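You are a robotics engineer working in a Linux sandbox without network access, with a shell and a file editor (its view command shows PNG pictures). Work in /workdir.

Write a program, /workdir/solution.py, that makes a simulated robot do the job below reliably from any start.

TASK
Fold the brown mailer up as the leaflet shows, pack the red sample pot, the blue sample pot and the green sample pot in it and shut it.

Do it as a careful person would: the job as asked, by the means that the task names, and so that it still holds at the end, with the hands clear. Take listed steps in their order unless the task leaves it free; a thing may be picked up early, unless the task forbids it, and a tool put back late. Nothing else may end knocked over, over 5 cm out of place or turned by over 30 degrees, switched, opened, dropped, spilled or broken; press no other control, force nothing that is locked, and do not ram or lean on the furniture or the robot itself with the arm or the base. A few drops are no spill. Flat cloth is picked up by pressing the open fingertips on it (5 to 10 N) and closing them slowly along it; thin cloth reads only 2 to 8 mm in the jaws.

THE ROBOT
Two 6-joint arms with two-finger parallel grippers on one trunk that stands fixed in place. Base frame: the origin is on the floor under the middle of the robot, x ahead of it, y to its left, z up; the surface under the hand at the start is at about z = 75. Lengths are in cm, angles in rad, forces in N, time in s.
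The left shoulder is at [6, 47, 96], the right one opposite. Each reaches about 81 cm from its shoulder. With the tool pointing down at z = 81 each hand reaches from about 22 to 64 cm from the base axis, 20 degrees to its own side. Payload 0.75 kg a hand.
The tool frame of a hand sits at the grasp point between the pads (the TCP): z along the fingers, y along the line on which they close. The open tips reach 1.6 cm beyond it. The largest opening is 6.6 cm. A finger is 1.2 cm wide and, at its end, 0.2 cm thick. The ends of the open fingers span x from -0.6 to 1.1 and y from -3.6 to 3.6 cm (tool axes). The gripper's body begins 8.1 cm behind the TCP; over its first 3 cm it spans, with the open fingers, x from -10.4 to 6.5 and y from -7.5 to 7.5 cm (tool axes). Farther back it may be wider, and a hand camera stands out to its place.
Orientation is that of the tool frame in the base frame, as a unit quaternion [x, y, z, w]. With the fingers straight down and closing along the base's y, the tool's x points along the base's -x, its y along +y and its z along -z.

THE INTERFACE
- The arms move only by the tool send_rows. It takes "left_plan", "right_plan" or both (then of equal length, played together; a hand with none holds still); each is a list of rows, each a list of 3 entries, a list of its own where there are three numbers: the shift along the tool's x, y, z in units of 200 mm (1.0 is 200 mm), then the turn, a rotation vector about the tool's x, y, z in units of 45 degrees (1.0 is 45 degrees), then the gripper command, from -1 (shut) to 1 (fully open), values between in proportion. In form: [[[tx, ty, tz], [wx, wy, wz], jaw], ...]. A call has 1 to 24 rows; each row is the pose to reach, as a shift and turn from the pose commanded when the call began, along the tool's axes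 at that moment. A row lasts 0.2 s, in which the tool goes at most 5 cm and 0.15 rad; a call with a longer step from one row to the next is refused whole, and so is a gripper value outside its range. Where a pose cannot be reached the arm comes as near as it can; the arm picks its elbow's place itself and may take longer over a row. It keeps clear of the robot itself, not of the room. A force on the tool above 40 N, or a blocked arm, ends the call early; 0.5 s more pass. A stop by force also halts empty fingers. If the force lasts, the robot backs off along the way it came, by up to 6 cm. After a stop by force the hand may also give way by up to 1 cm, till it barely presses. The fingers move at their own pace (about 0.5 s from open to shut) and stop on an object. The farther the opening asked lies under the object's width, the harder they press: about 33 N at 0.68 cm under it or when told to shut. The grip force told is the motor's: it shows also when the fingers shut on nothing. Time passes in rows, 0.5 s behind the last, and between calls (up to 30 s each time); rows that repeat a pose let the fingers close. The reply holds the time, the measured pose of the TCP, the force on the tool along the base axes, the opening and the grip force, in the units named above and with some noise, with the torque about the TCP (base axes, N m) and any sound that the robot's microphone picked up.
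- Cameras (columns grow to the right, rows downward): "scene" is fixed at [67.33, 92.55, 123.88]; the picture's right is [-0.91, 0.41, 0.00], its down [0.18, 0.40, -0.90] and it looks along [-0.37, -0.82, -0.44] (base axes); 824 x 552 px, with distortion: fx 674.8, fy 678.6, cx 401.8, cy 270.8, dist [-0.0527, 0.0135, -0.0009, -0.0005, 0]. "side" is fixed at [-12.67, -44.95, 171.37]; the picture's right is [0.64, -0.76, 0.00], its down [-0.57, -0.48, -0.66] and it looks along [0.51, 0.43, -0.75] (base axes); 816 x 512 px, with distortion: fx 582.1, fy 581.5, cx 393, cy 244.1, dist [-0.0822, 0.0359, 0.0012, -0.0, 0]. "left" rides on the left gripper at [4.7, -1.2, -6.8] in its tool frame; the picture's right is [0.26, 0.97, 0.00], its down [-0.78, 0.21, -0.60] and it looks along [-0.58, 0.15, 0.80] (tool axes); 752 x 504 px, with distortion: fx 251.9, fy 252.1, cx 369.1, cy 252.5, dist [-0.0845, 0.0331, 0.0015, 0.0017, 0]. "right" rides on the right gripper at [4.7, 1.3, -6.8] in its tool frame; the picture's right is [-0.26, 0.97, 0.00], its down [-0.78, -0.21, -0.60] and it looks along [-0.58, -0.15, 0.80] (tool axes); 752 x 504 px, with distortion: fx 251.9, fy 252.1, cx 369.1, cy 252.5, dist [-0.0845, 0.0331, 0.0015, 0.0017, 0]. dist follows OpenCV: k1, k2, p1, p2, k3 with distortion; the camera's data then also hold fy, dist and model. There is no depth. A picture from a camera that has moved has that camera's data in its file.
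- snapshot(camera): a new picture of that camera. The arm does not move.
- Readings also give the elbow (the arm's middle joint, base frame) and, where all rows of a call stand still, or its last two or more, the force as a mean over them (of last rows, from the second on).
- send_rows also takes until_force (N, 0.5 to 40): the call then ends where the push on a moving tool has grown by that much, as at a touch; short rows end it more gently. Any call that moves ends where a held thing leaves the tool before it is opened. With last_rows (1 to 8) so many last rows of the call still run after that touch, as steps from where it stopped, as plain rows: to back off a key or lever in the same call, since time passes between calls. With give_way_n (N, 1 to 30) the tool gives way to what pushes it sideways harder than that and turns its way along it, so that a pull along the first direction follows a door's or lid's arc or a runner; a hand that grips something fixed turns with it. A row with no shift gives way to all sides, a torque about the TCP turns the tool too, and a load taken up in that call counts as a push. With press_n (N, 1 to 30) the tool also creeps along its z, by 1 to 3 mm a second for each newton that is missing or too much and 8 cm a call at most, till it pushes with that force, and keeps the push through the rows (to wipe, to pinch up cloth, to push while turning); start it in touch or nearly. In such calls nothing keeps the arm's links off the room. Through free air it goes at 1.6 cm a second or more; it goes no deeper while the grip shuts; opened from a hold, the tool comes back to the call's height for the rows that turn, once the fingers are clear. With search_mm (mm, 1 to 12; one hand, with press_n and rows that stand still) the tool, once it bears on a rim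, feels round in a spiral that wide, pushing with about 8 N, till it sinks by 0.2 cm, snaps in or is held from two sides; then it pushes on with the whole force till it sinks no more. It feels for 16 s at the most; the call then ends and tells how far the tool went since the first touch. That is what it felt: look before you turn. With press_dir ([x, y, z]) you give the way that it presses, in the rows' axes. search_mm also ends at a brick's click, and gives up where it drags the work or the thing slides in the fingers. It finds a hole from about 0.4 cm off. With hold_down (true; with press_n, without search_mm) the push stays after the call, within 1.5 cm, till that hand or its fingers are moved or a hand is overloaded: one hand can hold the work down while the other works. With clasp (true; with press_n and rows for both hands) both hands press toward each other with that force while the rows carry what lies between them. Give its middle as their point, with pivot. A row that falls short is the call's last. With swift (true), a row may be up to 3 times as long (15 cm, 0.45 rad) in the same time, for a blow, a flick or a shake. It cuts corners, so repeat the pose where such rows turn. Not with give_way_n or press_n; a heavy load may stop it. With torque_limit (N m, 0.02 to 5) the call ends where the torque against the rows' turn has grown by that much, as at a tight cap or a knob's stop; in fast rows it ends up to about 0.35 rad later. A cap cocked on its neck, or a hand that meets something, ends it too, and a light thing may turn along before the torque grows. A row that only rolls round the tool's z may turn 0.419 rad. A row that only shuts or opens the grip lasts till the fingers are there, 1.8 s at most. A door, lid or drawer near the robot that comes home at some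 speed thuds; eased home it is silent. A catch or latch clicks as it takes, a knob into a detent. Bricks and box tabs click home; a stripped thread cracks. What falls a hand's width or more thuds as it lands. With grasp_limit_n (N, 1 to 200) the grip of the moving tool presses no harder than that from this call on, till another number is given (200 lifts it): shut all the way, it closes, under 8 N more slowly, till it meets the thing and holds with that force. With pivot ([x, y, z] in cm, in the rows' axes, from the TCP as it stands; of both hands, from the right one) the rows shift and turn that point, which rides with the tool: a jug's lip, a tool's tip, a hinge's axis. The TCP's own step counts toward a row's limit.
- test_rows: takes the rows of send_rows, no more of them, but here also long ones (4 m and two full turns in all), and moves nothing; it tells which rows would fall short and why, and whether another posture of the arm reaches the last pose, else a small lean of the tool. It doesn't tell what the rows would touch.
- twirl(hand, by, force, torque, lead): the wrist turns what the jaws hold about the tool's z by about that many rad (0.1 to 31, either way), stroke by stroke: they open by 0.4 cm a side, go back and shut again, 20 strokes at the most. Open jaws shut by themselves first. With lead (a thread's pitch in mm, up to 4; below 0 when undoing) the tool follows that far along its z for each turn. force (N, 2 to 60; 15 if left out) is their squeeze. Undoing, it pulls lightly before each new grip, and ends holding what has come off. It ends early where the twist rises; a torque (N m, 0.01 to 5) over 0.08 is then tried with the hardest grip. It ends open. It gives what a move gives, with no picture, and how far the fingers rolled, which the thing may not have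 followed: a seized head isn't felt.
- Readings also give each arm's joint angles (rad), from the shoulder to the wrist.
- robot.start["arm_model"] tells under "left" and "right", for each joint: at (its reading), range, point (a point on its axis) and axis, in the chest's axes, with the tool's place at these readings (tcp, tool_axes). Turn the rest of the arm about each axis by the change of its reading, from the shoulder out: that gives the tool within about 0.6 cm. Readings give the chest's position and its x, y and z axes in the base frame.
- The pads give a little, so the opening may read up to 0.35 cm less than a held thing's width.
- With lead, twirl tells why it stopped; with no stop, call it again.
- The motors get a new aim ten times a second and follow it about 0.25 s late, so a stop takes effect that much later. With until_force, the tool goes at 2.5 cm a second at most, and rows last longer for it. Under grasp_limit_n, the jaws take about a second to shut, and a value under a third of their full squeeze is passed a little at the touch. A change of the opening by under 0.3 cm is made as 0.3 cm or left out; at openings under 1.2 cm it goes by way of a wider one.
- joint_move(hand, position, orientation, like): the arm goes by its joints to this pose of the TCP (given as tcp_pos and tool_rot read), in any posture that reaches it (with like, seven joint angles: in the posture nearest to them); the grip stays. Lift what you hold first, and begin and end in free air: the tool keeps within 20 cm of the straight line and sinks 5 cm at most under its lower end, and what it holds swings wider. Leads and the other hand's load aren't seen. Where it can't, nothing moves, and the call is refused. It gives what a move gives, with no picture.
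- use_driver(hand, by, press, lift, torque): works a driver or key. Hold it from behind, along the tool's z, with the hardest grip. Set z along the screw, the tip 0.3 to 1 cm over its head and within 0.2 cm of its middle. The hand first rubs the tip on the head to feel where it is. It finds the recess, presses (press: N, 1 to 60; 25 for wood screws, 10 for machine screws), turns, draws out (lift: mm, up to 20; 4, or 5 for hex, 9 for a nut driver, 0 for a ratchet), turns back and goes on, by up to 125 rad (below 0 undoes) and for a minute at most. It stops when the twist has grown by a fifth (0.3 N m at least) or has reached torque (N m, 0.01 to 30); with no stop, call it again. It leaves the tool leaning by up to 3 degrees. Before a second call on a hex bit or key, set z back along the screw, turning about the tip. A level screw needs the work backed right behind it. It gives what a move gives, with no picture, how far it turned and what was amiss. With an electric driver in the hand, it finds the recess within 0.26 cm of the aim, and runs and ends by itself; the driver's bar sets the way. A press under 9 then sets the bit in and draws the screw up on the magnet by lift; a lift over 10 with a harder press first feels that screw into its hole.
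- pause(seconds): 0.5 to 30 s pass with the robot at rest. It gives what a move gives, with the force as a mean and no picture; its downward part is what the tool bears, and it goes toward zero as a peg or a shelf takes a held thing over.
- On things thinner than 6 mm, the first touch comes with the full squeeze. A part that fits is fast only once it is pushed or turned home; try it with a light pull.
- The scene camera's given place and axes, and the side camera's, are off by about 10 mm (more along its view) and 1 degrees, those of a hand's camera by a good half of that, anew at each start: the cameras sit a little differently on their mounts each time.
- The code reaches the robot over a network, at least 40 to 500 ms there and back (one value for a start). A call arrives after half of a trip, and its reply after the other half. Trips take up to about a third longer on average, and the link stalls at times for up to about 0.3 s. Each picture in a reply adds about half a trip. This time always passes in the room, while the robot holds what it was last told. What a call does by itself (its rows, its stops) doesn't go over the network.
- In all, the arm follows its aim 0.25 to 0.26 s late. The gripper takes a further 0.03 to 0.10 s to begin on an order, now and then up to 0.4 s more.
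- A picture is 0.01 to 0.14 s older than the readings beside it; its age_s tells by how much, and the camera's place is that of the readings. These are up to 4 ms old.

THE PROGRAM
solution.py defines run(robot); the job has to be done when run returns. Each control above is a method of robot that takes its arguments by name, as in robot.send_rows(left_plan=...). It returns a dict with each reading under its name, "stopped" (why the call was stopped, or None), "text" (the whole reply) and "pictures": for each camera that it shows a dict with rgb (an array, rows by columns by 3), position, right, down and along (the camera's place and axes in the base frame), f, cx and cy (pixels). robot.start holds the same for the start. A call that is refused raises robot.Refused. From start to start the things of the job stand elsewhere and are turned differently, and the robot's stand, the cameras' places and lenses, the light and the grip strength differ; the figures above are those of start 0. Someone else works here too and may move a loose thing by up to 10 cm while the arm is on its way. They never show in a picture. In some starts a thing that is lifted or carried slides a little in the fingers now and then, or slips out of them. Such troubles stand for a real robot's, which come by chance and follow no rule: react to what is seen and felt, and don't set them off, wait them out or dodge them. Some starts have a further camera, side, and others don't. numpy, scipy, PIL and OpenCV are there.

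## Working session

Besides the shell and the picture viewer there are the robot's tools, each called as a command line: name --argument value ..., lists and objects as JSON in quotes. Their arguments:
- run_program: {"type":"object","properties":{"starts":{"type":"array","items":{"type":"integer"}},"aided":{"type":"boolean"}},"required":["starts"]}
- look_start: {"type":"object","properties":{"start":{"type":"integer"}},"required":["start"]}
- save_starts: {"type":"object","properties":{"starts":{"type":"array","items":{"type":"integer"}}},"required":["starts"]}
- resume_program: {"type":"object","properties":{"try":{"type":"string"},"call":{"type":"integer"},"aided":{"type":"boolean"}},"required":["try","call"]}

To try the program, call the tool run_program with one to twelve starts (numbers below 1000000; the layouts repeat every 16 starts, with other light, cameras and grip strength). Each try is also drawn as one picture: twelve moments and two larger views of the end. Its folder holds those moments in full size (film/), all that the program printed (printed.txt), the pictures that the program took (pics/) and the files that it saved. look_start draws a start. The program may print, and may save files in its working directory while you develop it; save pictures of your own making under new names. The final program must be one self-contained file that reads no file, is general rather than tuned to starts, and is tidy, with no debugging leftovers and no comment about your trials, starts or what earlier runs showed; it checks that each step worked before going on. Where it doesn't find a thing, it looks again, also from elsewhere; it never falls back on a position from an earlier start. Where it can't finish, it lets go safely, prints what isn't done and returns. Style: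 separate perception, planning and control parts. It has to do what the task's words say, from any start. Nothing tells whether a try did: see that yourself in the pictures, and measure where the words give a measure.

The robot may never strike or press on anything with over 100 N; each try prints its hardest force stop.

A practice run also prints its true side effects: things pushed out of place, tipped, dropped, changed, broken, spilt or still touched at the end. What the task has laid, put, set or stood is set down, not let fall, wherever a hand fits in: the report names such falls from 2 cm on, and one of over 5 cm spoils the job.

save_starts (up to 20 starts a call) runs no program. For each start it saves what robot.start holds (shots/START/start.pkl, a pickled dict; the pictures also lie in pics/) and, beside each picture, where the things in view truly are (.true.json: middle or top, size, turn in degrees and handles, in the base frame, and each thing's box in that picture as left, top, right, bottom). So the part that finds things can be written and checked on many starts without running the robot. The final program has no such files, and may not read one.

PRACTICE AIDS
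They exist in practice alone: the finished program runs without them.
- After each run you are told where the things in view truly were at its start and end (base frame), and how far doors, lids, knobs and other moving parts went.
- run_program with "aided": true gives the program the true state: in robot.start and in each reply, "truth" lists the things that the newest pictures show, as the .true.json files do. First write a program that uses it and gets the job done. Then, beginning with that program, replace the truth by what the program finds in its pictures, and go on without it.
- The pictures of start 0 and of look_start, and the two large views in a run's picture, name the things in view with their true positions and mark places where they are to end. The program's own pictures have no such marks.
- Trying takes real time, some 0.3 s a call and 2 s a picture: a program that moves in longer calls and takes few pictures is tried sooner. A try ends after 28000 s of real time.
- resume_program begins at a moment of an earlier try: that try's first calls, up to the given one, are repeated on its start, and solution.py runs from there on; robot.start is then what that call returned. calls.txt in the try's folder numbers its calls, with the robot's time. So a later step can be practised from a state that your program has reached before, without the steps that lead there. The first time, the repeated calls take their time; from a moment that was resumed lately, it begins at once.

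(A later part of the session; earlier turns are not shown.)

run_program --starts '[81,94,95,93,83,88,100,116,101,103,107,98]' --aided true

```text
start 81: the program ran to its end; ended at 1120 s after 647 calls; force stops 0; side effects: none; picture: runs/077_start81/film.png
truly, at the start (base frame, cm): brown mailer middle [33.2, 17.3, 75.1], turned -108.0 degrees; red sample pot middle [36.7, -25.7, 77.2], turned 13.0 degrees; brown mailer inside top [33.5, 17.2, 75.3], turned -108.0 degrees; blue sample pot middle [35.0, -18.4, 77.2], turned 13.0 degrees; green sample pot middle [33.2, -11.1, 77.2], turned 13.0 degrees; sample board middle [35.0, -18.4, 75.2], turned 13.0 degrees; brown mailer right inner wall middle [27.1, -1.1, 75.1], turned to 0.0 degrees (shut 90.0, open 0.0); brown mailer front wall middle [24.6, 20.1, 75.1], turned to 0.0 degrees (shut 90.0, open 0.0); brown mailer right wall top middle [28.1, 2.1, 75.1], turned to 0.0 degrees (shut 90.0, open 0.0); brown mailer right back ear middle [38.0, 3.5, 75.1], turned to 0.0 degrees (shut 90.0, open 0.0); brown mailer back wall middle [41.8, 14.4, 75.1], turned to -0.0 degrees (shut 90.0, open 0.0); brown mailer right outer wall middle [29.2, 5.4, 75.1], turned to -0.0 degrees (shut 90.0, open 0.0); brown mailer right front ear middle [21.0, 9.1, 75.1], turned to -0.0 degrees (shut 90.0, open 0.0); brown mailer left outer wall middle [37.1, 29.2, 75.1], turned to -0.0 degrees (shut 90.0, open 0.0); brown mailer right lid wing middle [46.9, 1.6, 75.1], turned to 0.0 degrees (shut 90.0, open 0.0); brown mailer left front ear middle [28.3, 31.1, 75.1], turned to -0.0 degrees (shut 90.0, open 0.0)
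truly, at the end (base frame, cm): brown mailer middle [42.9, 27.5, 75.2], turned -104.0 degrees; red sample pot middle [33.7, 0.3, 76.7], turned 14.0 degrees; brown mailer inside top [43.3, 27.4, 75.3], turned -104.0 degrees; blue sample pot middle [35.0, -18.4, 77.2], turned 13.0 degrees; green sample pot middle [33.2, -11.1, 77.2], turned 13.0 degrees; brown mailer tuck flap middle [38.7, 28.5, 91.4], turned to -0.0 degrees (shut 90.0, open 0.0); brown mailer left lid wing middle [47.4, 37.1, 85.8], turned to -11.4 degrees (shut 90.0, open 0.0); brown mailer left wall top middle [45.1, 36.2, 81.4], turned to 91.5 degrees (shut 90.0, open 0.0); brown mailer left front ear middle [41.9, 37.0, 78.2], turned to 89.5 degrees (shut 90.0, open 0.0); sample board middle [35.0, -18.4, 75.2], turned 13.0 degrees; brown mailer front wall middle [37.2, 28.9, 78.3], turned to 90.1 degrees (shut 90.0, open 0.0); brown mailer lid middle [44.6, 27.0, 85.5], turned to 45.6 degrees (shut 90.0, open 0.0); brown mailer left outer wall middle [45.2, 36.5, 78.3], turned to 89.6 degrees (shut 90.0, open 0.0); brown mailer left inner wall middle [45.0, 35.9, 78.3], turned to 87.9 degrees (shut 90.0, open 0.0); brown mailer left back ear middle [48.3, 35.4, 78.2], turned to 89.6 degrees (shut 90.0, open 0.0); spray bottle trigger middle [48.1, -45.7, 97.5], turned to -0.0 degrees (shut 0.0, open 20.0)
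truly, parts that move: brown mailer right inner wall turns from 90 (shut) to 0 (open) degrees: 0 at the start, -0.1 to 108.3 on the way, 84.4 at the end; brown mailer front wall turns from 90 (shut) to 0 (open) degrees: 0 at the start, 0 to 149 on the way, 90.1 at the end; brown mailer right wall top turns from 90 (shut) to 0 (open) degrees: 0 at the start, -1 to 98.5 on the way, 95 at the end; brown mailer right back ear turns from 90 (shut) to 0 (open) degrees: 0 at the start, -32.5 to 159.7 on the way, 89.5 at the end; brown mailer back wall turns from 90 (shut) to 0 (open) degrees: -0 at the start, -0 to 149 on the way, 90.2 at the end; brown mailer right outer wall turns from 90 (shut) to 0 (open) degrees: -0 at the start, -7.6 to 90.6 on the way, 89.6 at the end; brown mailer right front ear turns from 90 (shut) to 0 (open) degrees: -0 at the start, -31 to 159.2 on the way, 89.5 at the end; brown mailer left outer wall turns from 90 (shut) to 0 (open) degrees: -0 at the start, -0 to 90.5 on the way, 89.6 at the end

start 94: the program ran to its end; ended at 1472 s after 844 calls; force stops 0; side effects: none; picture: runs/077_start94/film.png
truly, at the start (base frame, cm): brown mailer middle [30.0, 16.7, 75.1], turned -85.0 degrees; red sample pot middle [39.6, -12.5, 77.2], turned -95.0 degrees; brown mailer inside top [30.4, 16.7, 75.3], turned -85.0 degrees; blue sample pot middle [47.1, -13.1, 77.2], turned -94.0 degrees; green sample pot middle [54.6, -13.7, 77.2], turned -94.0 degrees; brown mailer back wall middle [39.0, 17.5, 75.1], turned to -0.0 degrees (shut 90.0, open 0.0); brown mailer right outer wall middle [31.1, 4.2, 75.1], turned to -0.0 degrees (shut 90.0, open 0.0); brown mailer right back ear middle [39.9, 5.9, 75.1], turned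 to 0.0 degrees (shut 90.0, open 0.0); brown mailer front wall middle [21.0, 15.9, 75.1], turned to -0.0 degrees (shut 90.0, open 0.0); brown mailer right wall top middle [31.4, 0.7, 75.1], turned to 0.0 degrees (shut 90.0, open 0.0); brown mailer right front ear middle [22.1, 4.3, 75.1], turned to -0.0 degrees (shut 90.0, open 0.0); brown mailer left outer wall middle [28.9, 29.1, 75.1], turned to -0.0 degrees (shut 90.0, open 0.0); brown mailer lid middle [47.9, 18.2, 75.1], turned to -0.0 degrees (shut 90.0, open 0.0); brown mailer left back ear middle [37.9, 29.0, 75.1], turned to 0.0 degrees (shut 90.0, open 0.0); brown mailer right inner wall middle [31.7, -2.7, 75.1], turned to 0.0 degrees (shut 90.0, open 0.0); brown mailer right lid wing middle [48.9, 7.7, 75.1], turned to 0.0 degrees (shut 90.0, open 0.0)
truly, at the end (base frame, cm): brown mailer middle [35.5, 15.9, 75.1], turned -88.0 degrees; red sample pot middle [38.1, 12.0, 77.0], turned -131.0 degrees; brown mailer inside top [35.9, 15.9, 75.3], turned -88.0 degrees; blue sample pot middle [38.2, 19.4, 77.0], turned -113.0 degrees; green sample pot middle [34.3, 15.9, 77.0], turned -98.0 degrees; brown mailer left wall top middle [35.2, 24.9, 81.5], turned to 80.8 degrees (shut 90.0, open 0.0); brown mailer left front ear middle [31.8, 24.8, 78.2], turned to 89.5 degrees (shut 90.0, open 0.0); brown mailer left outer wall middle [35.1, 25.2, 78.3], turned to 89.6 degrees (shut 90.0, open 0.0); brown mailer left inner wall middle [35.2, 24.5, 78.5], turned to 98.5 degrees (shut 90.0, open 0.0); brown mailer left lid wing middle [35.3, 23.6, 78.9], turned to 103.1 degrees (shut 90.0, open 0.0); brown mailer left back ear middle [38.4, 25.0, 78.1], turned to 89.5 degrees (shut 90.0, open 0.0); spray bottle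 trigger middle [48.1, -45.7, 97.5], turned to -0.0 degrees (shut 0.0, open 20.0); sample board middle [47.1, -13.1, 75.2], turned -95.0 degrees; brown mailer right wall top middle [35.8, 6.9, 81.5], turned to 81.0 degrees (shut 90.0, open 0.0); old toothbrush middle [48.0, -31.0, 75.8], turned -86.0 degrees; brown mailer lid middle [35.5, 15.9, 81.2], turned to 91.1 degrees (shut 90.0, open 0.0)
truly, parts that move: brown mailer back wall turns from 90 (shut) to 0 (open) degrees: -0 at the start, -0.1 to 149.2 on the way, 91.2 at the end; brown mailer right outer wall turns from 90 (shut) to 0 (open) degrees: -0 at the start, -14.6 to 90.7 on the way, 89.6 at the end; brown mailer right back ear turns from 90 (shut) to 0 (open) degrees: 0 at the start, -33.3 to 153.8 on the way, 89.5 at the end; brown mailer front wall turns from 90 (shut) to 0 (open) degrees: -0 at the start, -0 to 149 on the way, 89.2 at the end; brown mailer right wall top turns from 90 (shut) to 0 (open) degrees: 0 at the start, -0.8 to 98.6 on the way, 81 at the end; brown mailer right front ear turns from 90 (shut) to 0 (open) degrees: -0 at the start, -31.6 to 159.7 on the way, 89.5 at the end; brown mailer left outer wall turns from 90 (shut) to 0 (open) degrees: -0 at the start, -0 to 90.5 on the way, 89.6 at the end; brown mailer lid turns from 90 (shut) to 0 (open) degrees: -0 at the start, -0.2 to 91.1 on the way, 91.1 at the end

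start 95: the program ran to its end; ended at 1908 s after 901 calls; force stops 0; side effects: none; picture: runs/077_start95/film.png
truly, at the start (base frame, cm): brown mailer middle [39.4, 14.7, 75.1], turned -47.0 degrees; red sample pot middle [27.4, -15.1, 77.2], turned -99.0 degrees; brown mailer inside top [39.7, 15.0, 75.3], turned -47.0 degrees; blue sample pot middle [34.9, -16.3, 77.2], turned -99.0 degrees; green sample pot middle [42.3, -17.5, 77.2], turned -99.0 degrees; brown mailer front wall middle [32.7, 8.6, 75.1], turned to 0.0 degrees (shut 90.0, open 0.0); brown mailer left front ear middle [25.0, 17.3, 75.1], turned to -0.0 degrees (shut 90.0, open 0.0); brown mailer left outer wall middle [30.9, 23.9, 75.1], turned to -0.0 degrees (shut 90.0, open 0.0); brown mailer left wall top middle [28.6, 26.5, 75.1], turned to 0.0 degrees (shut 90.0, open 0.0); brown mailer back wall middle [46.1, 20.8, 75.1], turned to -0.0 degrees (shut 90.0, open 0.0); brown mailer right front ear middle [40.7, 0.1, 75.1], turned to -0.0 degrees (shut 90.0, open 0.0); brown mailer left back ear middle [38.1, 29.3, 75.1], turned to 0.0 degrees (shut 90.0, open 0.0); brown mailer left inner wall middle [26.3, 29.0, 75.1], turned to 0.0 degrees (shut 90.0, open 0.0); brown mailer right outer wall middle [47.8, 5.5, 75.1], turned to -0.0 degrees (shut 90.0, open 0.0); sample board middle [34.9, -16.3, 75.2], turned -99.0 degrees; brown mailer right wall top middle [50.2, 2.9, 75.1], turned to 0.0 degrees (shut 90.0, open 0.0)
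truly, at the end (base frame, cm): brown mailer middle [37.0, 16.6, 75.1], turned -89.0 degrees; red sample pot middle [39.7, 13.3, 77.0], turned -138.0 degrees; brown mailer inside top [37.4, 16.6, 75.3], turned -89.0 degrees; blue sample pot middle [39.7, 20.5, 77.0], turned -119.0 degrees; sample board middle [34.9, -16.3, 75.2], turned -99.0 degrees; brown mailer left wall top middle [36.8, 25.6, 81.5], turned to 80.8 degrees (shut 90.0, open 0.0); brown mailer left front ear middle [33.5, 25.5, 78.2], turned to 89.5 degrees (shut 90.0, open 0.0); brown mailer left outer wall middle [36.8, 26.0, 78.3], turned to 89.6 degrees (shut 90.0, open 0.0); brown mailer left inner wall middle [36.8, 25.3, 78.5], turned to 98.4 degrees (shut 90.0, open 0.0); brown mailer left lid wing middle [36.9, 24.3, 78.9], turned to 103.0 degrees (shut 90.0, open 0.0); brown mailer left back ear middle [40.0, 25.7, 78.1], turned to 89.5 degrees (shut 90.0, open 0.0); brown mailer right wall top middle [37.3, 7.6, 81.5], turned to 80.9 degrees (shut 90.0, open 0.0); brown mailer lid middle [37.1, 16.6, 81.2], turned to 91.2 degrees (shut 90.0, open 0.0); spray bottle trigger middle [48.0, -50.8, 97.5], turned to -0.0 degrees (shut 0.0, open 20.0); old toothbrush middle [48.0, -36.0, 75.8], turned -86.0 degrees; brown mailer right front ear middle [33.9, 7.5, 78.2], turned to 89.5 degrees (shut 90.0, open 0.0)
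truly, parts that move: brown mailer front wall turns from 90 (shut) to 0 (open) degrees: 0 at the start, -0.1 to 149.4 on the way, 89.3 at the end; brown mailer left front ear turns from 90 (shut) to 0 (open) degrees: -0 at the start, -29.4 to 158.9 on the way, 89.5 at the end; brown mailer left outer wall turns from 90 (shut) to 0 (open) degrees: -0 at the start, -0 to 90.5 on the way, 89.6 at the end; brown mailer left wall top turns from 90 (shut) to 0 (open) degrees: 0 at the start, 0 to 98.7 on the way, 80.8 at the end; brown mailer back wall turns from 90 (shut) to 0 (open) degrees: -0 at the start, -0.1 to 149.5 on the way, 91.1 at the end; brown mailer right front ear turns from 90 (shut) to 0 (open) degrees: -0 at the start, -32.3 to 159 on the way, 89.5 at the end; brown mailer left back ear turns from 90 (shut) to 0 (open) degrees: 0 at the start, -31.6 to 160.6 on the way, 89.5 at the end; brown mailer left inner wall turns from 90 (shut) to 0 (open) degrees: 0 at the start, -0.2 to 110 on the way, 98.4 at the end

start 93: the program ran to its end; ended at 1479 s after 823 calls; force stops 0; side effects: none; picture: runs/077_start93/film.png
truly, at the start (base frame, cm): brown mailer middle [28.3, 8.8, 75.1], turned -58.0 degrees; red sample pot middle [28.0, -35.4, 77.2], turned 16.0 degrees; brown mailer inside top [28.6, 9.0, 75.3], turned -58.0 degrees; blue sample pot middle [25.9, -28.2, 77.2], turned 16.0 degrees; green sample pot middle [23.8, -21.0, 77.2], turned 16.0 degrees; brown mailer right outer wall middle [35.0, -1.8, 75.1], turned to -0.0 degrees (shut 90.0, open 0.0); brown mailer right back ear middle [42.0, 3.8, 75.1], turned to 0.0 degrees (shut 90.0, open 0.0); brown mailer right wall top middle [36.8, -4.7, 75.1],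 turned to 0.0 degrees (shut 90.0, open 0.0); brown mailer right inner wall middle [38.7, -7.6, 75.1], turned to 0.0 degrees (shut 90.0, open 0.0); brown mailer right front ear middle [27.0, -5.8, 75.1], turned to -0.0 degrees (shut 90.0, open 0.0); brown mailer back wall middle [35.9, 13.7, 75.1], turned to -0.0 degrees (shut 90.0, open 0.0); spray bottle trigger middle [43.0, -55.8, 97.5], turned to -0.0 degrees (shut 0.0, open 20.0); brown mailer front wall middle [20.7, 4.0, 75.1], turned to 0.0 degrees (shut 90.0, open 0.0); brown mailer right lid wing middle [49.1, 9.5, 75.1], turned to 0.0 degrees (shut 90.0, open 0.0); brown mailer lid middle [43.5, 18.4, 75.1], turned to -0.0 degrees (shut 90.0, open 0.0); brown mailer left back ear middle [29.6, 23.4, 75.1], turned to 0.0 degrees (shut 90.0, open 0.0)
truly, at the end (base frame, cm): brown mailer middle [36.7, 15.5, 75.1], turned -86.0 degrees; red sample pot middle [39.4, 12.1, 77.0], turned -22.0 degrees; brown mailer inside top [37.1, 15.5, 75.3], turned -86.0 degrees; green sample pot middle [35.4, 15.5, 77.0], turned 21.0 degrees; sample board middle [25.9, -28.2, 75.2], turned 16.0 degrees; brown mailer left wall top middle [36.1, 24.5, 81.5], turned to 80.9 degrees (shut 90.0, open 0.0); brown mailer left outer wall middle [36.0, 24.8, 78.3], turned to 89.6 degrees (shut 90.0, open 0.0); brown mailer left inner wall middle [36.1, 24.1, 78.5], turned to 98.4 degrees (shut 90.0, open 0.0); brown mailer left lid wing middle [36.2, 23.2, 78.9], turned to 103.1 degrees (shut 90.0, open 0.0); brown mailer left back ear middle [39.3, 24.7, 78.1], turned to 89.5 degrees (shut 90.0, open 0.0); brown mailer right wall top middle [37.3, 6.5, 81.5], turned to 81.9 degrees (shut 90.0, open 0.0); old toothbrush middle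 [43.0, -41.0, 75.8], turned -86.0 degrees; brown mailer right front ear middle [34.0, 6.3, 78.2], turned to 89.5 degrees (shut 90.0, open 0.0); brown mailer lid middle [36.7, 15.5, 81.2], turned to 91.1 degrees (shut 90.0, open 0.0); brown mailer right outer wall middle [37.3, 6.2, 78.3], turned to 89.6 degrees (shut 90.0, open 0.0); brown mailer right inner wall middle [37.3, 6.9, 78.4], turned to 97.4 degrees (shut 90.0, open 0.0)
truly, parts that move: brown mailer right outer wall turns from 90 (shut) to 0 (open) degrees: -0 at the start, -8.8 to 90.6 on the way, 89.6 at the end; brown mailer right back ear turns from 90 (shut) to 0 (open) degrees: 0 at the start, -37.5 to 162.9 on the way, 89.5 at the end; brown mailer right wall top turns from 90 (shut) to 0 (open) degrees: 0 at the start, -0.8 to 98 on the way, 81.9 at the end; brown mailer right inner wall turns from 90 (shut) to 0 (open) degrees: 0 at the start, 0 to 108.6 on the way, 97.4 at the end; brown mailer right front ear turns from 90 (shut) to 0 (open) degrees: -0 at the start, -33.9 to 160.5 on the way, 89.5 at the end; brown mailer back wall turns from 90 (shut) to 0 (open) degrees: -0 at the start, -0.1 to 150.2 on the way, 91.2 at the end; spray bottle trigger turns from 0 (shut) to 20 (open) degrees: -0 at the start, -0 to -0 on the way, -0 at the end; brown mailer front wall turns from 90 (shut) to 0 (open) degrees: 0 at the start, 0 to 149.7 on the way, 89.2 at the end

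start 83: the program ran to its end; ended at 1458 s after 813 calls; force stops 0; side effects: none; picture: runs/077_start83/film.png
truly, at the start (base frame, cm): brown mailer middle [41.7, 22.1, 75.1], turned -90.0 degrees; red sample pot middle [27.2, -13.0, 77.2], turned -84.0 degrees; brown mailer inside top [42.1, 22.1, 75.3], turned -90.0 degrees; blue sample pot middle [34.6, -12.2, 77.2], turned -84.0 degrees; green sample pot middle [42.1, -11.4, 77.2], turned -84.0 degrees; sample board middle [34.6, -12.2, 75.2], turned -84.0 degrees; brown mailer right inner wall middle [41.7, 2.7, 75.1], turned to 0.0 degrees (shut 90.0, open 0.0); brown mailer front wall middle [32.7, 22.1, 75.1], turned to 0.0 degrees (shut 90.0, open 0.0); brown mailer right front ear middle [32.8, 10.4, 75.1], turned to -0.0 degrees (shut 90.0, open 0.0); brown mailer right wall top middle [41.7, 6.1, 75.1], turned to 0.0 degrees (shut 90.0, open 0.0); brown mailer left front ear middle [32.7, 33.7, 75.1], turned to -0.0 degrees (shut 90.0, open 0.0); brown mailer right outer wall middle [41.7, 9.6, 75.1], turned to -0.0 degrees (shut 90.0, open 0.0); old toothbrush middle [48.0, -31.0, 75.8], turned -86.0 degrees; spray bottle trigger middle [48.0, -45.8, 97.5], turned to -0.0 degrees (shut 0.0, open 20.0); brown mailer left outer wall middle [41.6, 34.6, 75.1], turned to -0.0 degrees (shut 90.0, open 0.0); brown mailer back wall middle [50.7, 22.1, 75.1], turned to -0.0 degrees (shut 90.0, open 0.0)
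truly, at the end (base frame, cm): brown mailer middle [37.3, 15.1, 75.1], turned -87.0 degrees; red sample pot middle [39.7, 11.7, 77.0], turned -121.0 degrees; brown mailer inside top [37.7, 15.1, 75.3], turned -87.0 degrees; sample board middle [34.6, -12.2, 75.2], turned -84.0 degrees; brown mailer left wall top middle [36.9, 24.1, 81.5], turned to 80.6 degrees (shut 90.0, open 0.0); brown mailer left front ear middle [33.6, 23.9, 78.2], turned to 89.5 degrees (shut 90.0, open 0.0); brown mailer left outer wall middle [36.9, 24.4, 78.3], turned to 89.6 degrees (shut 90.0, open 0.0); brown mailer left inner wall middle [36.9, 23.7, 78.5], turned to 98.7 degrees (shut 90.0, open 0.0); brown mailer left lid wing middle [36.8, 22.7, 79.4], turned to 103.1 degrees (shut 90.0, open 0.0); spray bottle trigger middle [48.0, -45.8, 97.5], turned to -0.0 degrees (shut 0.0, open 20.0); brown mailer left back ear middle [40.1, 24.2, 78.1], turned to 89.5 degrees (shut 90.0, open 0.0); old toothbrush middle [48.0, -31.0, 75.8], turned -86.0 degrees; brown mailer right wall top middle [37.7, 6.1, 81.5], turned to 81.1 degrees (shut 90.0, open 0.0); brown mailer right front ear middle [34.4, 5.9, 78.2], turned to 89.5 degrees (shut 90.0, open 0.0); brown mailer right outer wall middle [37.8, 5.7, 78.3], turned to 89.6 degrees (shut 90.0, open 0.0); brown mailer lid middle [37.3, 15.1, 81.6], turned to 86.8 degrees (shut 90.0, open 0.0)
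truly, parts that move: brown mailer right inner wall turns from 90 (shut) to 0 (open) degrees: 0 at the start, 0 to 109.8 on the way, 98.1 at the end; brown mailer front wall turns from 90 (shut) to 0 (open) degrees: 0 at the start, 0 to 149.6 on the way, 89.3 at the end; brown mailer right front ear turns from 90 (shut) to 0 (open) degrees: -0 at the start, -33.5 to 165.1 on the way, 89.5 at the end; brown mailer right wall top turns from 90 (shut) to 0 (open) degrees: 0 at the start, -0.7 to 98.2 on the way, 81.1 at the end; brown mailer left front ear turns from 90 (shut) to 0 (open) degrees: -0 at the start, -30.8 to 163.6 on the way, 89.5 at the end; brown mailer right outer wall turns from 90 (shut) to 0 (open) degrees: -0 at the start, -13 to 90.7 on the way, 89.6 at the end; spray bottle trigger turns from 0 (shut) to 20 (open) degrees: -0 at the start, -0 to -0 on the way, -0 at the end; brown mailer left outer wall turns from 90 (shut) to 0 (open) degrees: -0 at the start, -0 to 90.5 on the way, 89.6 at the end

start 88: the program ran to its end; ended at 845 s after 406 calls; force stops 0; side effects: none; picture: runs/077_start88/film.png
truly, at the start (base frame, cm): brown mailer middle [41.7, 24.4, 75.1], turned -51.0 degrees; red sample pot middle [28.3, 0.1, 77.2], turned -95.0 degrees; brown mailer inside top [42.0, 24.7, 75.3], turned -51.0 degrees; blue sample pot middle [35.7, -0.6, 77.2], turned -95.0 degrees; green sample pot middle [43.2, -1.3, 77.2], turned -95.0 degrees; sample board middle [35.7, -0.6, 75.2], turned -95.0 degrees; brown mailer right front ear middle [42.1, 9.8, 75.1], turned to -0.0 degrees (shut 90.0, open 0.0); brown mailer left outer wall middle [33.8, 34.1, 75.1], turned to -0.0 degrees (shut 90.0, open 0.0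); brown mailer left wall top middle [31.6, 36.8, 75.1], turned to 0.0 degrees (shut 90.0, open 0.0); brown mailer left back ear middle [41.2, 39.1, 75.1], turned to 0.0 degrees (shut 90.0, open 0.0); brown mailer left front ear middle [27.4, 27.8, 75.1], turned to -0.0 degrees (shut 90.0, open 0.0); brown mailer left inner wall middle [29.4, 39.5, 75.1], turned to 0.0 degrees (shut 90.0, open 0.0); brown mailer back wall middle [48.7, 30.1, 75.1], turned to -0.0 degrees (shut 90.0, open 0.0); brown mailer front wall middle [34.7, 18.7, 75.1], turned to 0.0 degrees (shut 90.0, open 0.0); brown mailer right wall top middle [51.8, 12.0, 75.1], turned to 0.0 degrees (shut 90.0, open 0.0); brown mailer right outer wall middle [49.6, 14.7, 75.1], turned to -0.0 degrees (shut 90.0, open 0.0)
truly, at the end (base frame, cm): brown mailer middle [33.1, 17.1, 75.1], turned -79.0 degrees; red sample pot middle [28.2, -0.2, 77.2], turned -95.0 degrees; brown mailer inside top [33.5, 17.2, 75.3], turned -79.0 degrees; blue sample pot middle [35.7, -0.8, 77.2], turned -95.0 degrees; green sample pot middle [43.2, -1.4, 77.2], turned -94.0 degrees; brown mailer left lid wing middle [39.0, 28.9, 87.1], turned to 0.1 degrees (shut 90.0, open 0.0); spray bottle trigger middle [48.0, -35.8, 97.5], turned to -0.0 degrees (shut 0.0, open 20.0); brown mailer left inner wall middle [29.5, 36.1, 75.4], turned to 1.1 degrees (shut 90.0, open 0.0); brown mailer left wall top middle [30.1, 32.8, 75.2], turned to 1.1 degrees (shut 90.0, open 0.0); brown mailer left back ear middle [37.0, 29.6, 78.2], turned to 5.2 degrees (shut 90.0, open 0.0); brown mailer left front ear middle [25.4, 27.4, 78.2], turned to 5.3 degrees (shut 90.0, open 0.0); brown mailer left outer wall middle [30.8, 29.4, 75.2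], turned to 0.7 degrees (shut 90.0, open 0.0); brown mailer tuck flap middle [42.5, 18.9, 95.4], turned to 0.0 degrees (shut 90.0, open 0.0); brown mailer right inner wall middle [35.8, 3.4, 83.7], turned to 1.3 degrees (shut 90.0, open 0.0); brown mailer lid middle [41.0, 18.6, 87.0], turned to -0.4 degrees (shut 90.0, open 0.0); old toothbrush middle [48.0, -21.0, 75.8], turned -86.0 degrees
truly, parts that move: brown mailer right front ear turns from 90 (shut) to 0 (open) degrees: -0 at the start, -33.5 to 162.9 on the way, 96.1 at the end; brown mailer left outer wall turns from 90 (shut) to 0 (open) degrees: -0 at the start, -0 to 2.9 on the way, 0.7 at the end; brown mailer left wall top turns from 90 (shut) to 0 (open) degrees: 0 at the start, 0 to 5.4 on the way, 1.1 at the end; brown mailer left back ear turns from 90 (shut) to 0 (open) degrees: 0 at the start, -32.5 to 103 on the way, 5.2 at the end; brown mailer left front ear turns from 90 (shut) to 0 (open) degrees: -0 at the start, -32.4 to 100.7 on the way, 5.3 at the end; brown mailer left inner wall turns from 90 (shut) to 0 (open) degrees: 0 at the start, 0 to 4.7 on the way, 1.1 at the end; brown mailer back wall turns from 90 (shut) to 0 (open) degrees: -0 at the start, -0.2 to 96.2 on the way, 80.1 at the end; brown mailer front wall turns from 90 (shut) to 0 (open) degrees: 0 at the start, -0.1 to 96.3 on the way, 89.5 at the end

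start 100: the program ran to its end; ended at 133 s after 79 calls; force stops 0; side effects: none; picture: runs/077_start100/film.png
truly, at the start (base frame, cm): brown mailer middle [30.0, 18.4, 75.1], turned -25.0 degrees; red sample pot middle [44.7, -11.2, 77.2], turned -45.0 degrees; brown mailer inside top [30.1, 18.7, 75.3], turned -25.0 degrees; blue sample pot middle [50.0, -5.8, 77.2], turned -45.0 degrees; green sample pot middle [55.2, -0.5, 77.2], turned -45.0 degrees; brown mailer back wall middle [33.8, 26.6, 75.1], turned to -0.0 degrees (shut 90.0, open 0.0); blue cold water paddle middle [49.6, 49.3, 95.0], turned to -0.0 degrees (shut 0.0, open 20.0); brown mailer right back ear middle [44.3, 21.5, 75.1], turned to 0.0 degrees (shut 90.0, open 0.0); brown mailer right outer wall middle [41.3, 13.0, 75.1], turned to -0.0 degrees (shut 90.0, open 0.0); brown mailer lid middle [37.6, 34.6, 75.1], turned to -0.0 degrees (shut 90.0, open 0.0); brown mailer right wall top middle [44.4, 11.5, 75.1], turned to 0.0 degrees (shut 90.0, open 0.0); brown mailer right lid wing middle [47.2, 30.2, 75.1], turned to 0.0 degrees (shut 90.0, open 0.0); brown mailer left back ear middle [23.3, 31.4, 75.1], turned to 0.0 degrees (shut 90.0, open 0.0); brown mailer front wall middle [26.1, 10.2, 75.1], turned to 0.0 degrees (shut 90.0, open 0.0); dry dropping middle [56.9, 49.5, 113.6], turned -45.0 degrees; brown mailer left outer wall middle [18.7, 23.7, 75.1], turned to -0.0 degrees (shut 90.0, open 0.0)
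truly, at the end (base frame, cm): brown mailer middle [30.0, 18.4, 75.1], turned -25.0 degrees; red sample pot middle [44.7, -11.2, 77.2], turned -45.0 degrees; brown mailer inside top [30.1, 18.7, 75.3], turned -25.0 degrees; blue sample pot middle [50.0, -5.8, 77.2], turned -45.0 degrees; green sample pot middle [55.2, -0.5, 77.2], turned -45.0 degrees; red hot water paddle middle [42.6, 56.9, 95.0], turned to -0.0 degrees (shut 0.0, open 20.0); blue cold water paddle middle [49.6, 49.3, 95.0], turned to -0.0 degrees (shut 0.0, open 20.0); brown mailer left lid wing middle [28.1, 39.2, 75.1], turned to 0.0 degrees (shut 90.0, open 0.0); brown mailer tuck flap middle [41.3, 42.3, 75.1], turned to -0.0 degrees (shut 90.0, open 0.0); brown mailer left back ear middle [23.3, 31.4, 75.1], turned to 0.0 degrees (shut 90.0, open 0.0); brown mailer lid middle [37.6, 34.6, 75.1], turned to -0.0 degrees (shut 90.0, open 0.0); dry dropping middle [56.9, 49.5, 113.6], turned -45.0 degrees; drip tray grille middle [48.1, 55.4, 77.8], turned -47.0 degrees; brown mailer back wall middle [33.8, 26.6, 75.1], turned to -0.0 degrees (shut 90.0, open 0.0); drip tray middle [48.1, 55.4, 76.8], turned -47.0 degrees; brown mailer left wall top middle [15.5, 25.2, 75.1], turned to 0.0 degrees (shut 90.0, open 0.0)
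truly, parts that move: brown mailer back wall turns from 90 (shut) to 0 (open) degrees: -0 at the start, -0 to -0 on the way, -0 at the end; blue cold water paddle turns from 0 (shut) to 20 (open) degrees: -0 at the start, -0 to -0 on the way, -0 at the end; brown mailer right back ear turns from 90 (shut) to 0 (open) degrees: 0 at the start, 0 to 0 on the way, 0 at the end; brown mailer right outer wall turns from 90 (shut) to 0 (open) degrees: -0 at the start, -0 to -0 on the way, -0 at the end; brown mailer lid turns from 90 (shut) to 0 (open) degrees: -0 at the start, -0 to -0 on the way, -0 at the end; brown mailer right wall top turns from 90 (shut) to 0 (open) degrees: 0 at the start, 0 to 0 on the way, 0 at the end; brown mailer right lid wing turns from 90 (shut) to 0 (open) degrees: 0 at the start, 0 to 0 on the way, 0 at the end; brown mailer left back ear turns from 90 (shut) to 0 (open) degrees: 0 at the start, 0 to 0 on the way, 0 at the end

start 116: the program ran to its end; ended at 135 s after 82 calls; force stops 0; side effects: none; picture: runs/077_start116/film.png
truly, at the start (base frame, cm): brown mailer middle [30.0, 18.4, 75.1], turned -25.0 degrees; red sample pot middle [44.7, -11.2, 77.2], turned -45.0 degrees; brown mailer inside top [30.1, 18.7, 75.3], turned -25.0 degrees; blue sample pot middle [50.0, -5.8, 77.2], turned -45.0 degrees; green sample pot middle [55.2, -0.5, 77.2], turned -45.0 degrees; blue cold water paddle middle [49.6, 49.3, 95.0], turned to -0.0 degrees (shut 0.0, open 20.0); brown mailer right front ear middle [36.7, 5.3, 75.1], turned to -0.0 degrees (shut 90.0, open 0.0); sample board middle [50.0, -5.8, 75.2], turned -45.0 degrees; red hot water paddle middle [42.6, 56.9, 95.0], turned to -0.0 degrees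 (shut 0.0, open 20.0); brown mailer front wall middle [26.1, 10.2, 75.1], turned to 0.0 degrees (shut 90.0, open 0.0); brown mailer right wall top middle [44.4, 11.5, 75.1], turned to 0.0 degrees (shut 90.0, open 0.0); brown mailer back wall middle [33.8, 26.6, 75.1], turned to -0.0 degrees (shut 90.0, open 0.0); brown mailer right outer wall middle [41.3, 13.0, 75.1], turned to -0.0 degrees (shut 90.0, open 0.0); brown mailer right inner wall middle [47.5, 10.1, 75.1], turned to 0.0 degrees (shut 90.0, open 0.0); brown mailer lid middle [37.6, 34.6, 75.1], turned to -0.0 degrees (shut 90.0, open 0.0); brown mailer right lid wing middle [47.2, 30.2, 75.1], turned to 0.0 degrees (shut 90.0, open 0.0)
truly, at the end (base frame, cm): brown mailer middle [30.0, 18.4, 75.1], turned -25.0 degrees; red sample pot middle [44.7, -11.2, 77.2], turned -45.0 degrees; brown mailer inside top [30.1, 18.7, 75.3], turned -25.0 degrees; blue sample pot middle [50.0, -5.8, 77.2], turned -45.0 degrees; green sample pot middle [55.2, -0.5, 77.2], turned -45.0 degrees; red hot water paddle middle [42.6, 56.9, 95.0], turned to -0.0 degrees (shut 0.0, open 20.0); blue cold water paddle middle [49.6, 49.3, 95.0], turned to -0.0 degrees (shut 0.0, open 20.0); brown mailer left lid wing middle [28.1, 39.2, 75.1], turned to 0.0 degrees (shut 90.0, open 0.0); brown mailer tuck flap middle [41.3, 42.3, 75.1], turned to -0.0 degrees (shut 90.0, open 0.0); brown mailer left back ear middle [23.3, 31.4, 75.1], turned to 0.0 degrees (shut 90.0, open 0.0); brown mailer lid middle [37.6, 34.6, 75.1], turned to -0.0 degrees (shut 90.0, open 0.0); drip tray grille middle [48.1, 55.4, 77.8], turned -47.0 degrees; brown mailer back wall middle [33.8, 26.6, 75.1], turned to -0.0 degrees (shut 90.0, open 0.0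); drip tray middle [48.1, 55.4, 76.8], turned -47.0 degrees; brown mailer left outer wall middle [18.7, 23.7, 75.1], turned to -0.0 degrees (shut 90.0, open 0.0); water dispenser middle [56.0, 62.7, 94.2], turned -47.0 degrees
truly, parts that move: blue cold water paddle turns from 0 (shut) to 20 (open) degrees: -0 at the start, -0 to -0 on the way, -0 at the end; brown mailer right front ear turns from 90 (shut) to 0 (open) degrees: -0 at the start, -0 to -0 on the way, -0 at the end; red hot water paddle turns from 0 (shut) to 20 (open) degrees: -0 at the start, -0 to -0 on the way, -0 at the end; brown mailer front wall turns from 90 (shut) to 0 (open) degrees: 0 at the start, 0 to 0 on the way, 0 at the end; brown mailer right wall top turns from 90 (shut) to 0 (open) degrees: 0 at the start, 0 to 0 on the way, 0 at the end; brown mailer back wall turns from 90 (shut) to 0 (open) degrees: -0 at the start, -0 to -0 on the way, -0 at the end; brown mailer right outer wall turns from 90 (shut) to 0 (open) degrees: -0 at the start, -0 to -0 on the way, -0 at the end; brown mailer right inner wall turns from 90 (shut) to 0 (open) degrees: 0 at the start, 0 to 0 on the way, 0 at the end

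start 101: the program ran to its end; ended at 1768 s after 839 calls; force stops 0; side effects: none; picture: runs/077_start101/film.png
truly, at the start (base frame, cm): brown mailer middle [30.9, 19.9, 75.1], turned -92.0 degrees; red sample pot middle [28.1, -14.1, 77.2], turned -91.0 degrees; brown mailer inside top [31.3, 19.9, 75.3], turned -92.0 degrees; blue sample pot middle [35.6, -14.1, 77.2], turned -91.0 degrees; green sample pot middle [43.1, -14.2, 77.2], turned -91.0 degrees; sample board middle [35.6, -14.1, 75.2], turned -91.0 degrees; brown mailer right inner wall middle [30.2, 0.5, 75.1], turned to 0.0 degrees (shut 90.0, open 0.0); brown mailer back wall middle [39.9, 19.6, 75.1], turned to -0.0 degrees (shut 90.0, open 0.0); brown mailer right wall top middle [30.3, 3.9, 75.1], turned to 0.0 degrees (shut 90.0, open 0.0); brown mailer left back ear middle [40.2, 31.2, 75.1], turned to 0.0 degrees (shut 90.0, open 0.0); brown mailer left outer wall middle [31.3, 32.4, 75.1], turned to -0.0 degrees (shut 90.0, open 0.0); brown mailer right outer wall middle [30.4, 7.4, 75.1], turned to -0.0 degrees (shut 90.0, open 0.0); brown mailer lid middle [48.8, 19.3, 75.1], turned to -0.0 degrees (shut 90.0, open 0.0); brown mailer front wall middle [21.9, 20.2, 75.1], turned to -0.0 degrees (shut 90.0, open 0.0); brown mailer right back ear middle [39.4, 8.0, 75.1], turned to 0.0 degrees (shut 90.0, open 0.0); brown mailer left wall top middle [31.5, 35.9, 75.1], turned to 0.0 degrees (shut 90.0, open 0.0)
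truly, at the end (base frame, cm): brown mailer middle [46.4, 18.4, 75.1], turned -91.0 degrees; red sample pot middle [48.0, 14.6, 77.0], turned -138.0 degrees; brown mailer inside top [46.8, 18.4, 75.3], turned -91.0 degrees; blue sample pot middle [48.3, 22.0, 77.0], turned -95.0 degrees; green sample pot middle [44.2, 18.4, 77.0], turned -96.0 degrees; brown mailer left lid wing middle [46.3, 26.1, 82.9], turned to 102.8 degrees (shut 90.0, open 0.0); brown mailer left wall top middle [46.5, 27.4, 81.5], turned to 80.5 degrees (shut 90.0, open 0.0); brown mailer left front ear middle [43.3, 27.4, 78.1], turned to 89.5 degrees (shut 90.0, open 0.0); brown mailer tuck flap middle [40.5, 18.5, 86.4], turned to 70.1 degrees (shut 90.0, open 0.0); brown mailer left outer wall middle [46.6, 27.7, 78.3], turned to 89.6 degrees (shut 90.0, open 0.0); brown mailer left inner wall middle [46.5, 27.0, 78.5], turned to 98.8 degrees (shut 90.0, open 0.0); brown mailer left back ear middle [49.8, 27.3, 78.1], turned to 89.5 degrees (shut 90.0, open 0.0); brown mailer lid middle [47.5, 18.4, 84.7], turned to 54.6 degrees (shut 90.0, open 0.0); brown mailer front wall middle [40.5, 18.5, 78.3], turned to 90.5 degrees (shut 90.0, open 0.0); brown mailer back wall middle [52.3, 18.3, 78.3], turned to 90.6 degrees (shut 90.0, open 0.0); brown mailer right lid wing middle [46.0, 10.7, 82.9], turned to 102.8 degrees (shut 90.0, open 0.0)
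truly, parts that move: brown mailer right inner wall turns from 90 (shut) to 0 (open) degrees: 0 at the start, 0 to 110.5 on the way, 97.7 at the end; brown mailer back wall turns from 90 (shut) to 0 (open) degrees: -0 at the start, -0.1 to 149.5 on the way, 90.6 at the end; brown mailer right wall top turns from 90 (shut) to 0 (open) degrees: 0 at the start, -0.9 to 99.3 on the way, 81.5 at the end; brown mailer left back ear turns from 90 (shut) to 0 (open) degrees: 0 at the start, -31 to 161.7 on the way, 89.5 at the end; brown mailer left outer wall turns from 90 (shut) to 0 (open) degrees: -0 at the start, -0 to 90.5 on the way, 89.6 at the end; brown mailer right outer wall turns from 90 (shut) to 0 (open) degrees: -0 at the start, -14 to 92.4 on the way, 89.6 at the end; brown mailer lid turns from 90 (shut) to 0 (open) degrees: -0 at the start, -1.3 to 87.2 on the way, 54.6 at the end; brown mailer front wall turns from 90 (shut) to 0 (open) degrees: -0 at the start, -0 to 149.4 on the way, 90.5 at the end

start 103: the program ran to its end; ended at 1511 s after 894 calls; force stops 0; side effects: none; picture: runs/077_start103/film.png
truly, at the start (base frame, cm): brown mailer middle [40.5, 14.2, 75.1], turned -54.0 degrees; red sample pot middle [38.6, -16.9, 77.2], turned 146.0 degrees; brown mailer inside top [40.8, 14.5, 75.3], turned -54.0 degrees; blue sample pot middle [34.4, -23.1, 77.2], turned 146.0 degrees; green sample pot middle [30.2, -29.3, 77.2], turned 146.0 degrees; spray bottle trigger middle [48.0, -50.8, 97.5], turned to -0.0 degrees (shut 0.0, open 20.0); old toothbrush middle [48.0, -36.0, 75.8], turned -86.0 degrees; sample board middle [34.4, -23.1, 75.2], turned 146.0 degrees; spray bottle middle [51.5, -52.0, 88.5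], turned -20.0 degrees; brown mailer front wall middle [33.2, 8.9, 75.1], turned to 0.0 degrees (shut 90.0, open 0.0); brown mailer left front ear middle [26.4, 18.4, 75.1], turned to -0.0 degrees (shut 90.0, open 0.0); brown mailer left outer wall middle [33.1, 24.3, 75.1], turned to -0.0 degrees (shut 90.0, open 0.0); brown mailer right front ear middle [40.1, -0.4, 75.1], turned to -0.0 degrees (shut 90.0, open 0.0); brown mailer left wall top middle [31.0, 27.1, 75.1], turned to 0.0 degrees (shut 90.0, open 0.0); brown mailer right inner wall middle [51.9, -1.5, 75.1], turned to 0.0 degrees (shut 90.0, open 0.0); brown mailer left inner wall middle [29.0, 29.9, 75.1], turned to 0.0 degrees (shut 90.0, open 0.0)
truly, at the end (base frame, cm): brown mailer middle [36.3, 16.2, 75.1], turned -86.0 degrees; red sample pot middle [38.7, 12.8, 77.0], turned -171.0 degrees; brown mailer inside top [36.7, 16.2, 75.3], turned -86.0 degrees; blue sample pot middle [38.6, 19.6, 77.0], turned 129.0 degrees; green sample pot middle [34.7, 16.0, 77.0], turned 150.0 degrees; sample board middle [34.4, -23.1, 75.2], turned 146.0 degrees; brown mailer left wall top middle [35.7, 25.2, 81.5], turned to 80.6 degrees (shut 90.0, open 0.0); brown mailer left front ear middle [32.4, 24.9, 78.2], turned to 89.5 degrees (shut 90.0, open 0.0); brown mailer left outer wall middle [35.7, 25.5, 78.3], turned to 89.6 degrees (shut 90.0, open 0.0); brown mailer left inner wall middle [35.7, 24.8, 78.5], turned to 98.7 degrees (shut 90.0, open 0.0); brown mailer left lid wing middle [35.9, 23.8, 78.9], turned to 103.1 degrees (shut 90.0, open 0.0); brown mailer left back ear middle [38.9, 25.4, 78.1], turned to 89.5 degrees (shut 90.0, open 0.0); brown mailer right wall top middle [36.9, 7.2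, 81.5], turned to 81.4 degrees (shut 90.0, open 0.0); brown mailer right front ear middle [33.6, 7.0, 78.2], turned to 89.5 degrees (shut 90.0, open 0.0); brown mailer lid middle [36.4, 16.2, 81.2], turned to 91.1 degrees (shut 90.0, open 0.0); spray bottle trigger middle [48.0, -50.8, 97.5], turned to -0.0 degrees (shut 0.0, open 20.0)
truly, parts that move: spray bottle trigger turns from 0 (shut) to 20 (open) degrees: -0 at the start, -0 to -0 on the way, -0 at the end; brown mailer front wall turns from 90 (shut) to 0 (open) degrees: 0 at the start, 0 to 149.6 on the way, 89.2 at the end; brown mailer left front ear turns from 90 (shut) to 0 (open) degrees: -0 at the start, -29.2 to 162.6 on the way, 89.5 at the end; brown mailer left outer wall turns from 90 (shut) to 0 (open) degrees: -0 at the start, -0.1 to 90.5 on the way, 89.6 at the end; brown mailer right front ear turns from 90 (shut) to 0 (open) degrees: -0 at the start, -33.6 to 159.5 on the way, 89.5 at the end; brown mailer left wall top turns from 90 (shut) to 0 (open) degrees: 0 at the start, -0.3 to 98.4 on the way, 80.6 at the end; brown mailer right inner wall turns from 90 (shut) to 0 (open) degrees: 0 at the start, 0 to 109.5 on the way, 97.9 at the end; brown mailer left inner wall turns from 90 (shut) to 0 (open) degrees: 0 at the start, 0 to 110.7 on the way, 98.7 at the end

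start 107: the program ran to its end; ended at 1635 s after 861 calls; force stops 0; side effects: none; picture: runs/077_start107/film.png
truly, at the start (base frame, cm): brown mailer middle [36.1, 9.7, 75.1], turned -80.0 degrees; red sample pot middle [37.0, -18.8, 77.2], turned -85.0 degrees; brown mailer inside top [36.5, 9.7, 75.3], turned -80.0 degrees; blue sample pot middle [44.4, -18.1, 77.2], turned -85.0 degrees; green sample pot middle [51.9, -17.4, 77.2], turned -85.0 degrees; brown mailer front wall middle [27.2, 8.1, 75.1], turned to 0.0 degrees (shut 90.0, open 0.0); brown mailer left outer wall middle [34.0, 22.0, 75.1], turned to -0.0 degrees (shut 90.0, open 0.0); brown mailer left front ear middle [25.4, 19.6, 75.1], turned to -0.0 degrees (shut 90.0, open 0.0); brown mailer left wall top middle [33.4, 25.4, 75.1], turned to 0.0 degrees (shut 90.0, open 0.0); brown mailer back wall middle [45.1, 11.2, 75.1], turned to -0.0 degrees (shut 90.0, open 0.0); spray bottle trigger middle [48.0, -50.8, 97.5], turned to -0.0 degrees (shut 0.0, open 20.0); brown mailer left back ear middle [42.9, 22.6, 75.1], turned to 0.0 degrees (shut 90.0, open 0.0); sample board middle [44.4, -18.1, 75.2], turned -85.0 degrees; brown mailer left inner wall middle [32.8, 28.8, 75.1], turned to 0.0 degrees (shut 90.0, open 0.0); brown mailer right outer wall middle [38.3, -2.6, 75.1], turned to -0.0 degrees (shut 90.0, open 0.0); brown mailer right front ear middle [29.3, -3.3, 75.1], turned to -0.0 degrees (shut 90.0, open 0.0)
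truly, at the end (base frame, cm): brown mailer middle [37.3, 15.2, 75.1], turned -91.0 degrees; red sample pot middle [40.1, 11.5, 77.0], turned -124.0 degrees; brown mailer inside top [37.7, 15.2, 75.3], turned -91.0 degrees; blue sample pot middle [40.2, 18.6, 77.0], turned -104.0 degrees; green sample pot middle [35.9, 15.2, 77.0], turned -104.0 degrees; brown mailer left wall top middle [37.4, 24.3, 81.5], turned to 80.5 degrees (shut 90.0, open 0.0); brown mailer left front ear middle [34.1, 24.3, 78.2], turned to 89.5 degrees (shut 90.0, open 0.0); brown mailer left outer wall middle [37.4, 24.6, 78.3], turned to 89.6 degrees (shut 90.0, open 0.0); brown mailer left inner wall middle [37.4, 23.9, 78.5], turned to 98.8 degrees (shut 90.0, open 0.0); brown mailer left lid wing middle [37.5, 22.9, 78.9], turned to 103.1 degrees (shut 90.0, open 0.0); sample board middle [44.4, -18.1, 75.2], turned -85.0 degrees; brown mailer left back ear middle [40.6, 24.2, 78.1], turned to 89.5 degrees (shut 90.0, open 0.0); brown mailer right wall top middle [37.3, 6.2, 81.5], turned to 81.4 degrees (shut 90.0, open 0.0); brown mailer right front ear middle [33.9, 6.3, 78.2], turned to 89.5 degrees (shut 90.0, open 0.0); brown mailer lid middle [37.4, 15.2, 81.2], turned to 91.1 degrees (shut 90.0, open 0.0); spray bottle trigger middle [48.0, -50.8, 97.5], turned to -0.0 degrees (shut 0.0, open 20.0)
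truly, parts that move: brown mailer front wall turns from 90 (shut) to 0 (open) degrees: 0 at the start, 0 to 150.1 on the way, 89.2 at the end; brown mailer left outer wall turns from 90 (shut) to 0 (open) degrees: -0 at the start, -0.1 to 90.5 on the way, 89.6 at the end; brown mailer left front ear turns from 90 (shut) to 0 (open) degrees: -0 at the start, -31.2 to 164.2 on the way, 89.5 at the end; brown mailer left wall top turns from 90 (shut) to 0 (open) degrees: 0 at the start, 0 to 99.4 on the way, 80.5 at the end; brown mailer back wall turns from 90 (shut) to 0 (open) degrees: -0 at the start, -0.3 to 150.4 on the way, 91.2 at the end; spray bottle trigger turns from 0 (shut) to 20 (open) degrees: -0 at the start, -0 to -0 on the way, -0 at the end; brown mailer left back ear turns from 90 (shut) to 0 (open) degrees: 0 at the start, -31.5 to 160.1 on the way, 89.5 at the end; brown mailer left inner wall turns from 90 (shut) to 0 (open) degrees: 0 at the start, -0.1 to 109.9 on the way, 98.8 at the end

start 98: the program ran to its end; ended at 1539 s after 835 calls; force stops 0; side effects: none; picture: runs/077_start98/film.png
truly, at the start (base frame, cm): brown mailer middle [34.0, 26.7, 75.1], turned -91.0 degrees; red sample pot middle [35.1, -16.3, 77.2], turned -5.0 degrees; brown mailer inside top [34.4, 26.7, 75.3], turned -91.0 degrees; blue sample pot middle [35.7, -8.8, 77.2], turned -5.0 degrees; green sample pot middle [36.3, -1.3, 77.2], turned -5.0 degrees; sample board middle [35.7, -8.8, 75.2], turned -5.0 degrees; brown mailer right inner wall middle [33.8, 7.3, 75.1], turned to 0.0 degrees (shut 90.0, open 0.0); brown mailer right wall top middle [33.8, 10.7, 75.1], turned to 0.0 degrees (shut 90.0, open 0.0); old toothbrush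 middle [48.0, -21.0, 75.8], turned -86.0 degrees; spray bottle trigger middle [48.0, -35.8, 97.5], turned to -0.0 degrees (shut 0.0, open 20.0); brown mailer right outer wall middle [33.8, 14.2, 75.1], turned to -0.0 degrees (shut 90.0, open 0.0); brown mailer back wall middle [43.1, 26.6, 75.1], turned to -0.0 degrees (shut 90.0, open 0.0); brown mailer right back ear middle [42.8, 14.9, 75.1], turned to 0.0 degrees (shut 90.0, open 0.0); brown mailer front wall middle [25.0, 26.8, 75.1], turned to 0.0 degrees (shut 90.0, open 0.0); brown mailer right front ear middle [24.9, 15.2, 75.1], turned to -0.0 degrees (shut 90.0, open 0.0); brown mailer left outer wall middle [34.2, 39.2, 75.1], turned to -0.0 degrees (shut 90.0, open 0.0)
truly, at the end (base frame, cm): brown mailer middle [35.7, 15.9, 75.1], turned -91.0 degrees; red sample pot middle [38.3, 12.4, 77.0], turned 37.0 degrees; brown mailer inside top [36.1, 15.9, 75.3], turned -91.0 degrees; blue sample pot middle [38.3, 19.3, 77.0], turned 38.0 degrees; green sample pot middle [34.1, 15.9, 77.0], turned 19.0 degrees; spray bottle trigger middle [48.0, -35.8, 97.5], turned to -0.0 degrees (shut 0.0, open 20.0); brown mailer left wall top middle [35.8, 24.9, 81.5], turned to 80.9 degrees (shut 90.0, open 0.0); brown mailer left front ear middle [32.5, 24.9, 78.2], turned to 89.5 degrees (shut 90.0, open 0.0); sample board middle [35.7, -8.9, 75.2], turned -5.0 degrees; brown mailer left outer wall middle [35.8, 25.2, 78.3], turned to 89.6 degrees (shut 90.0, open 0.0); brown mailer left inner wall middle [35.8, 24.5, 78.5], turned to 98.4 degrees (shut 90.0, open 0.0); brown mailer left lid wing middle [35.7, 23.5, 79.3], turned to 103.1 degrees (shut 90.0, open 0.0); brown mailer left back ear middle [39.0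, 24.8, 78.1], turned to 89.5 degrees (shut 90.0, open 0.0); old toothbrush middle [48.0, -21.0, 75.8], turned -86.0 degrees; brown mailer right wall top middle [35.5, 6.9, 81.5], turned to 80.1 degrees (shut 90.0, open 0.0); spray bottle middle [51.5, -37.0, 88.5], turned -20.0 degrees
truly, parts that move: brown mailer right inner wall turns from 90 (shut) to 0 (open) degrees: 0 at the start, -0.2 to 109.8 on the way, 99.1 at the end; brown mailer right wall top turns from 90 (shut) to 0 (open) degrees: 0 at the start, -0.8 to 91.3 on the way, 80.1 at the end; spray bottle trigger turns from 0 (shut) to 20 (open) degrees: -0 at the start, -0 to -0 on the way, -0 at the end; brown mailer right outer wall turns from 90 (shut) to 0 (open) degrees: -0 at the start, -9.9 to 91.2 on the way, 89.6 at the end; brown mailer back wall turns from 90 (shut) to 0 (open) degrees: -0 at the start, -0.1 to 94.5 on the way, 91.2 at the end; brown mailer right back ear turns from 90 (shut) to 0 (open) degrees: 0 at the start, -32.9 to 157.6 on the way, 89.5 at the end; brown mailer front wall turns from 90 (shut) to 0 (open) degrees: 0 at the start, 0 to 149.1 on the way, 89.2 at the end; brown mailer right front ear turns from 90 (shut) to 0 (open) degrees: -0 at the start, -31.7 to 159.3 on the way, 89.5 at the end
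```

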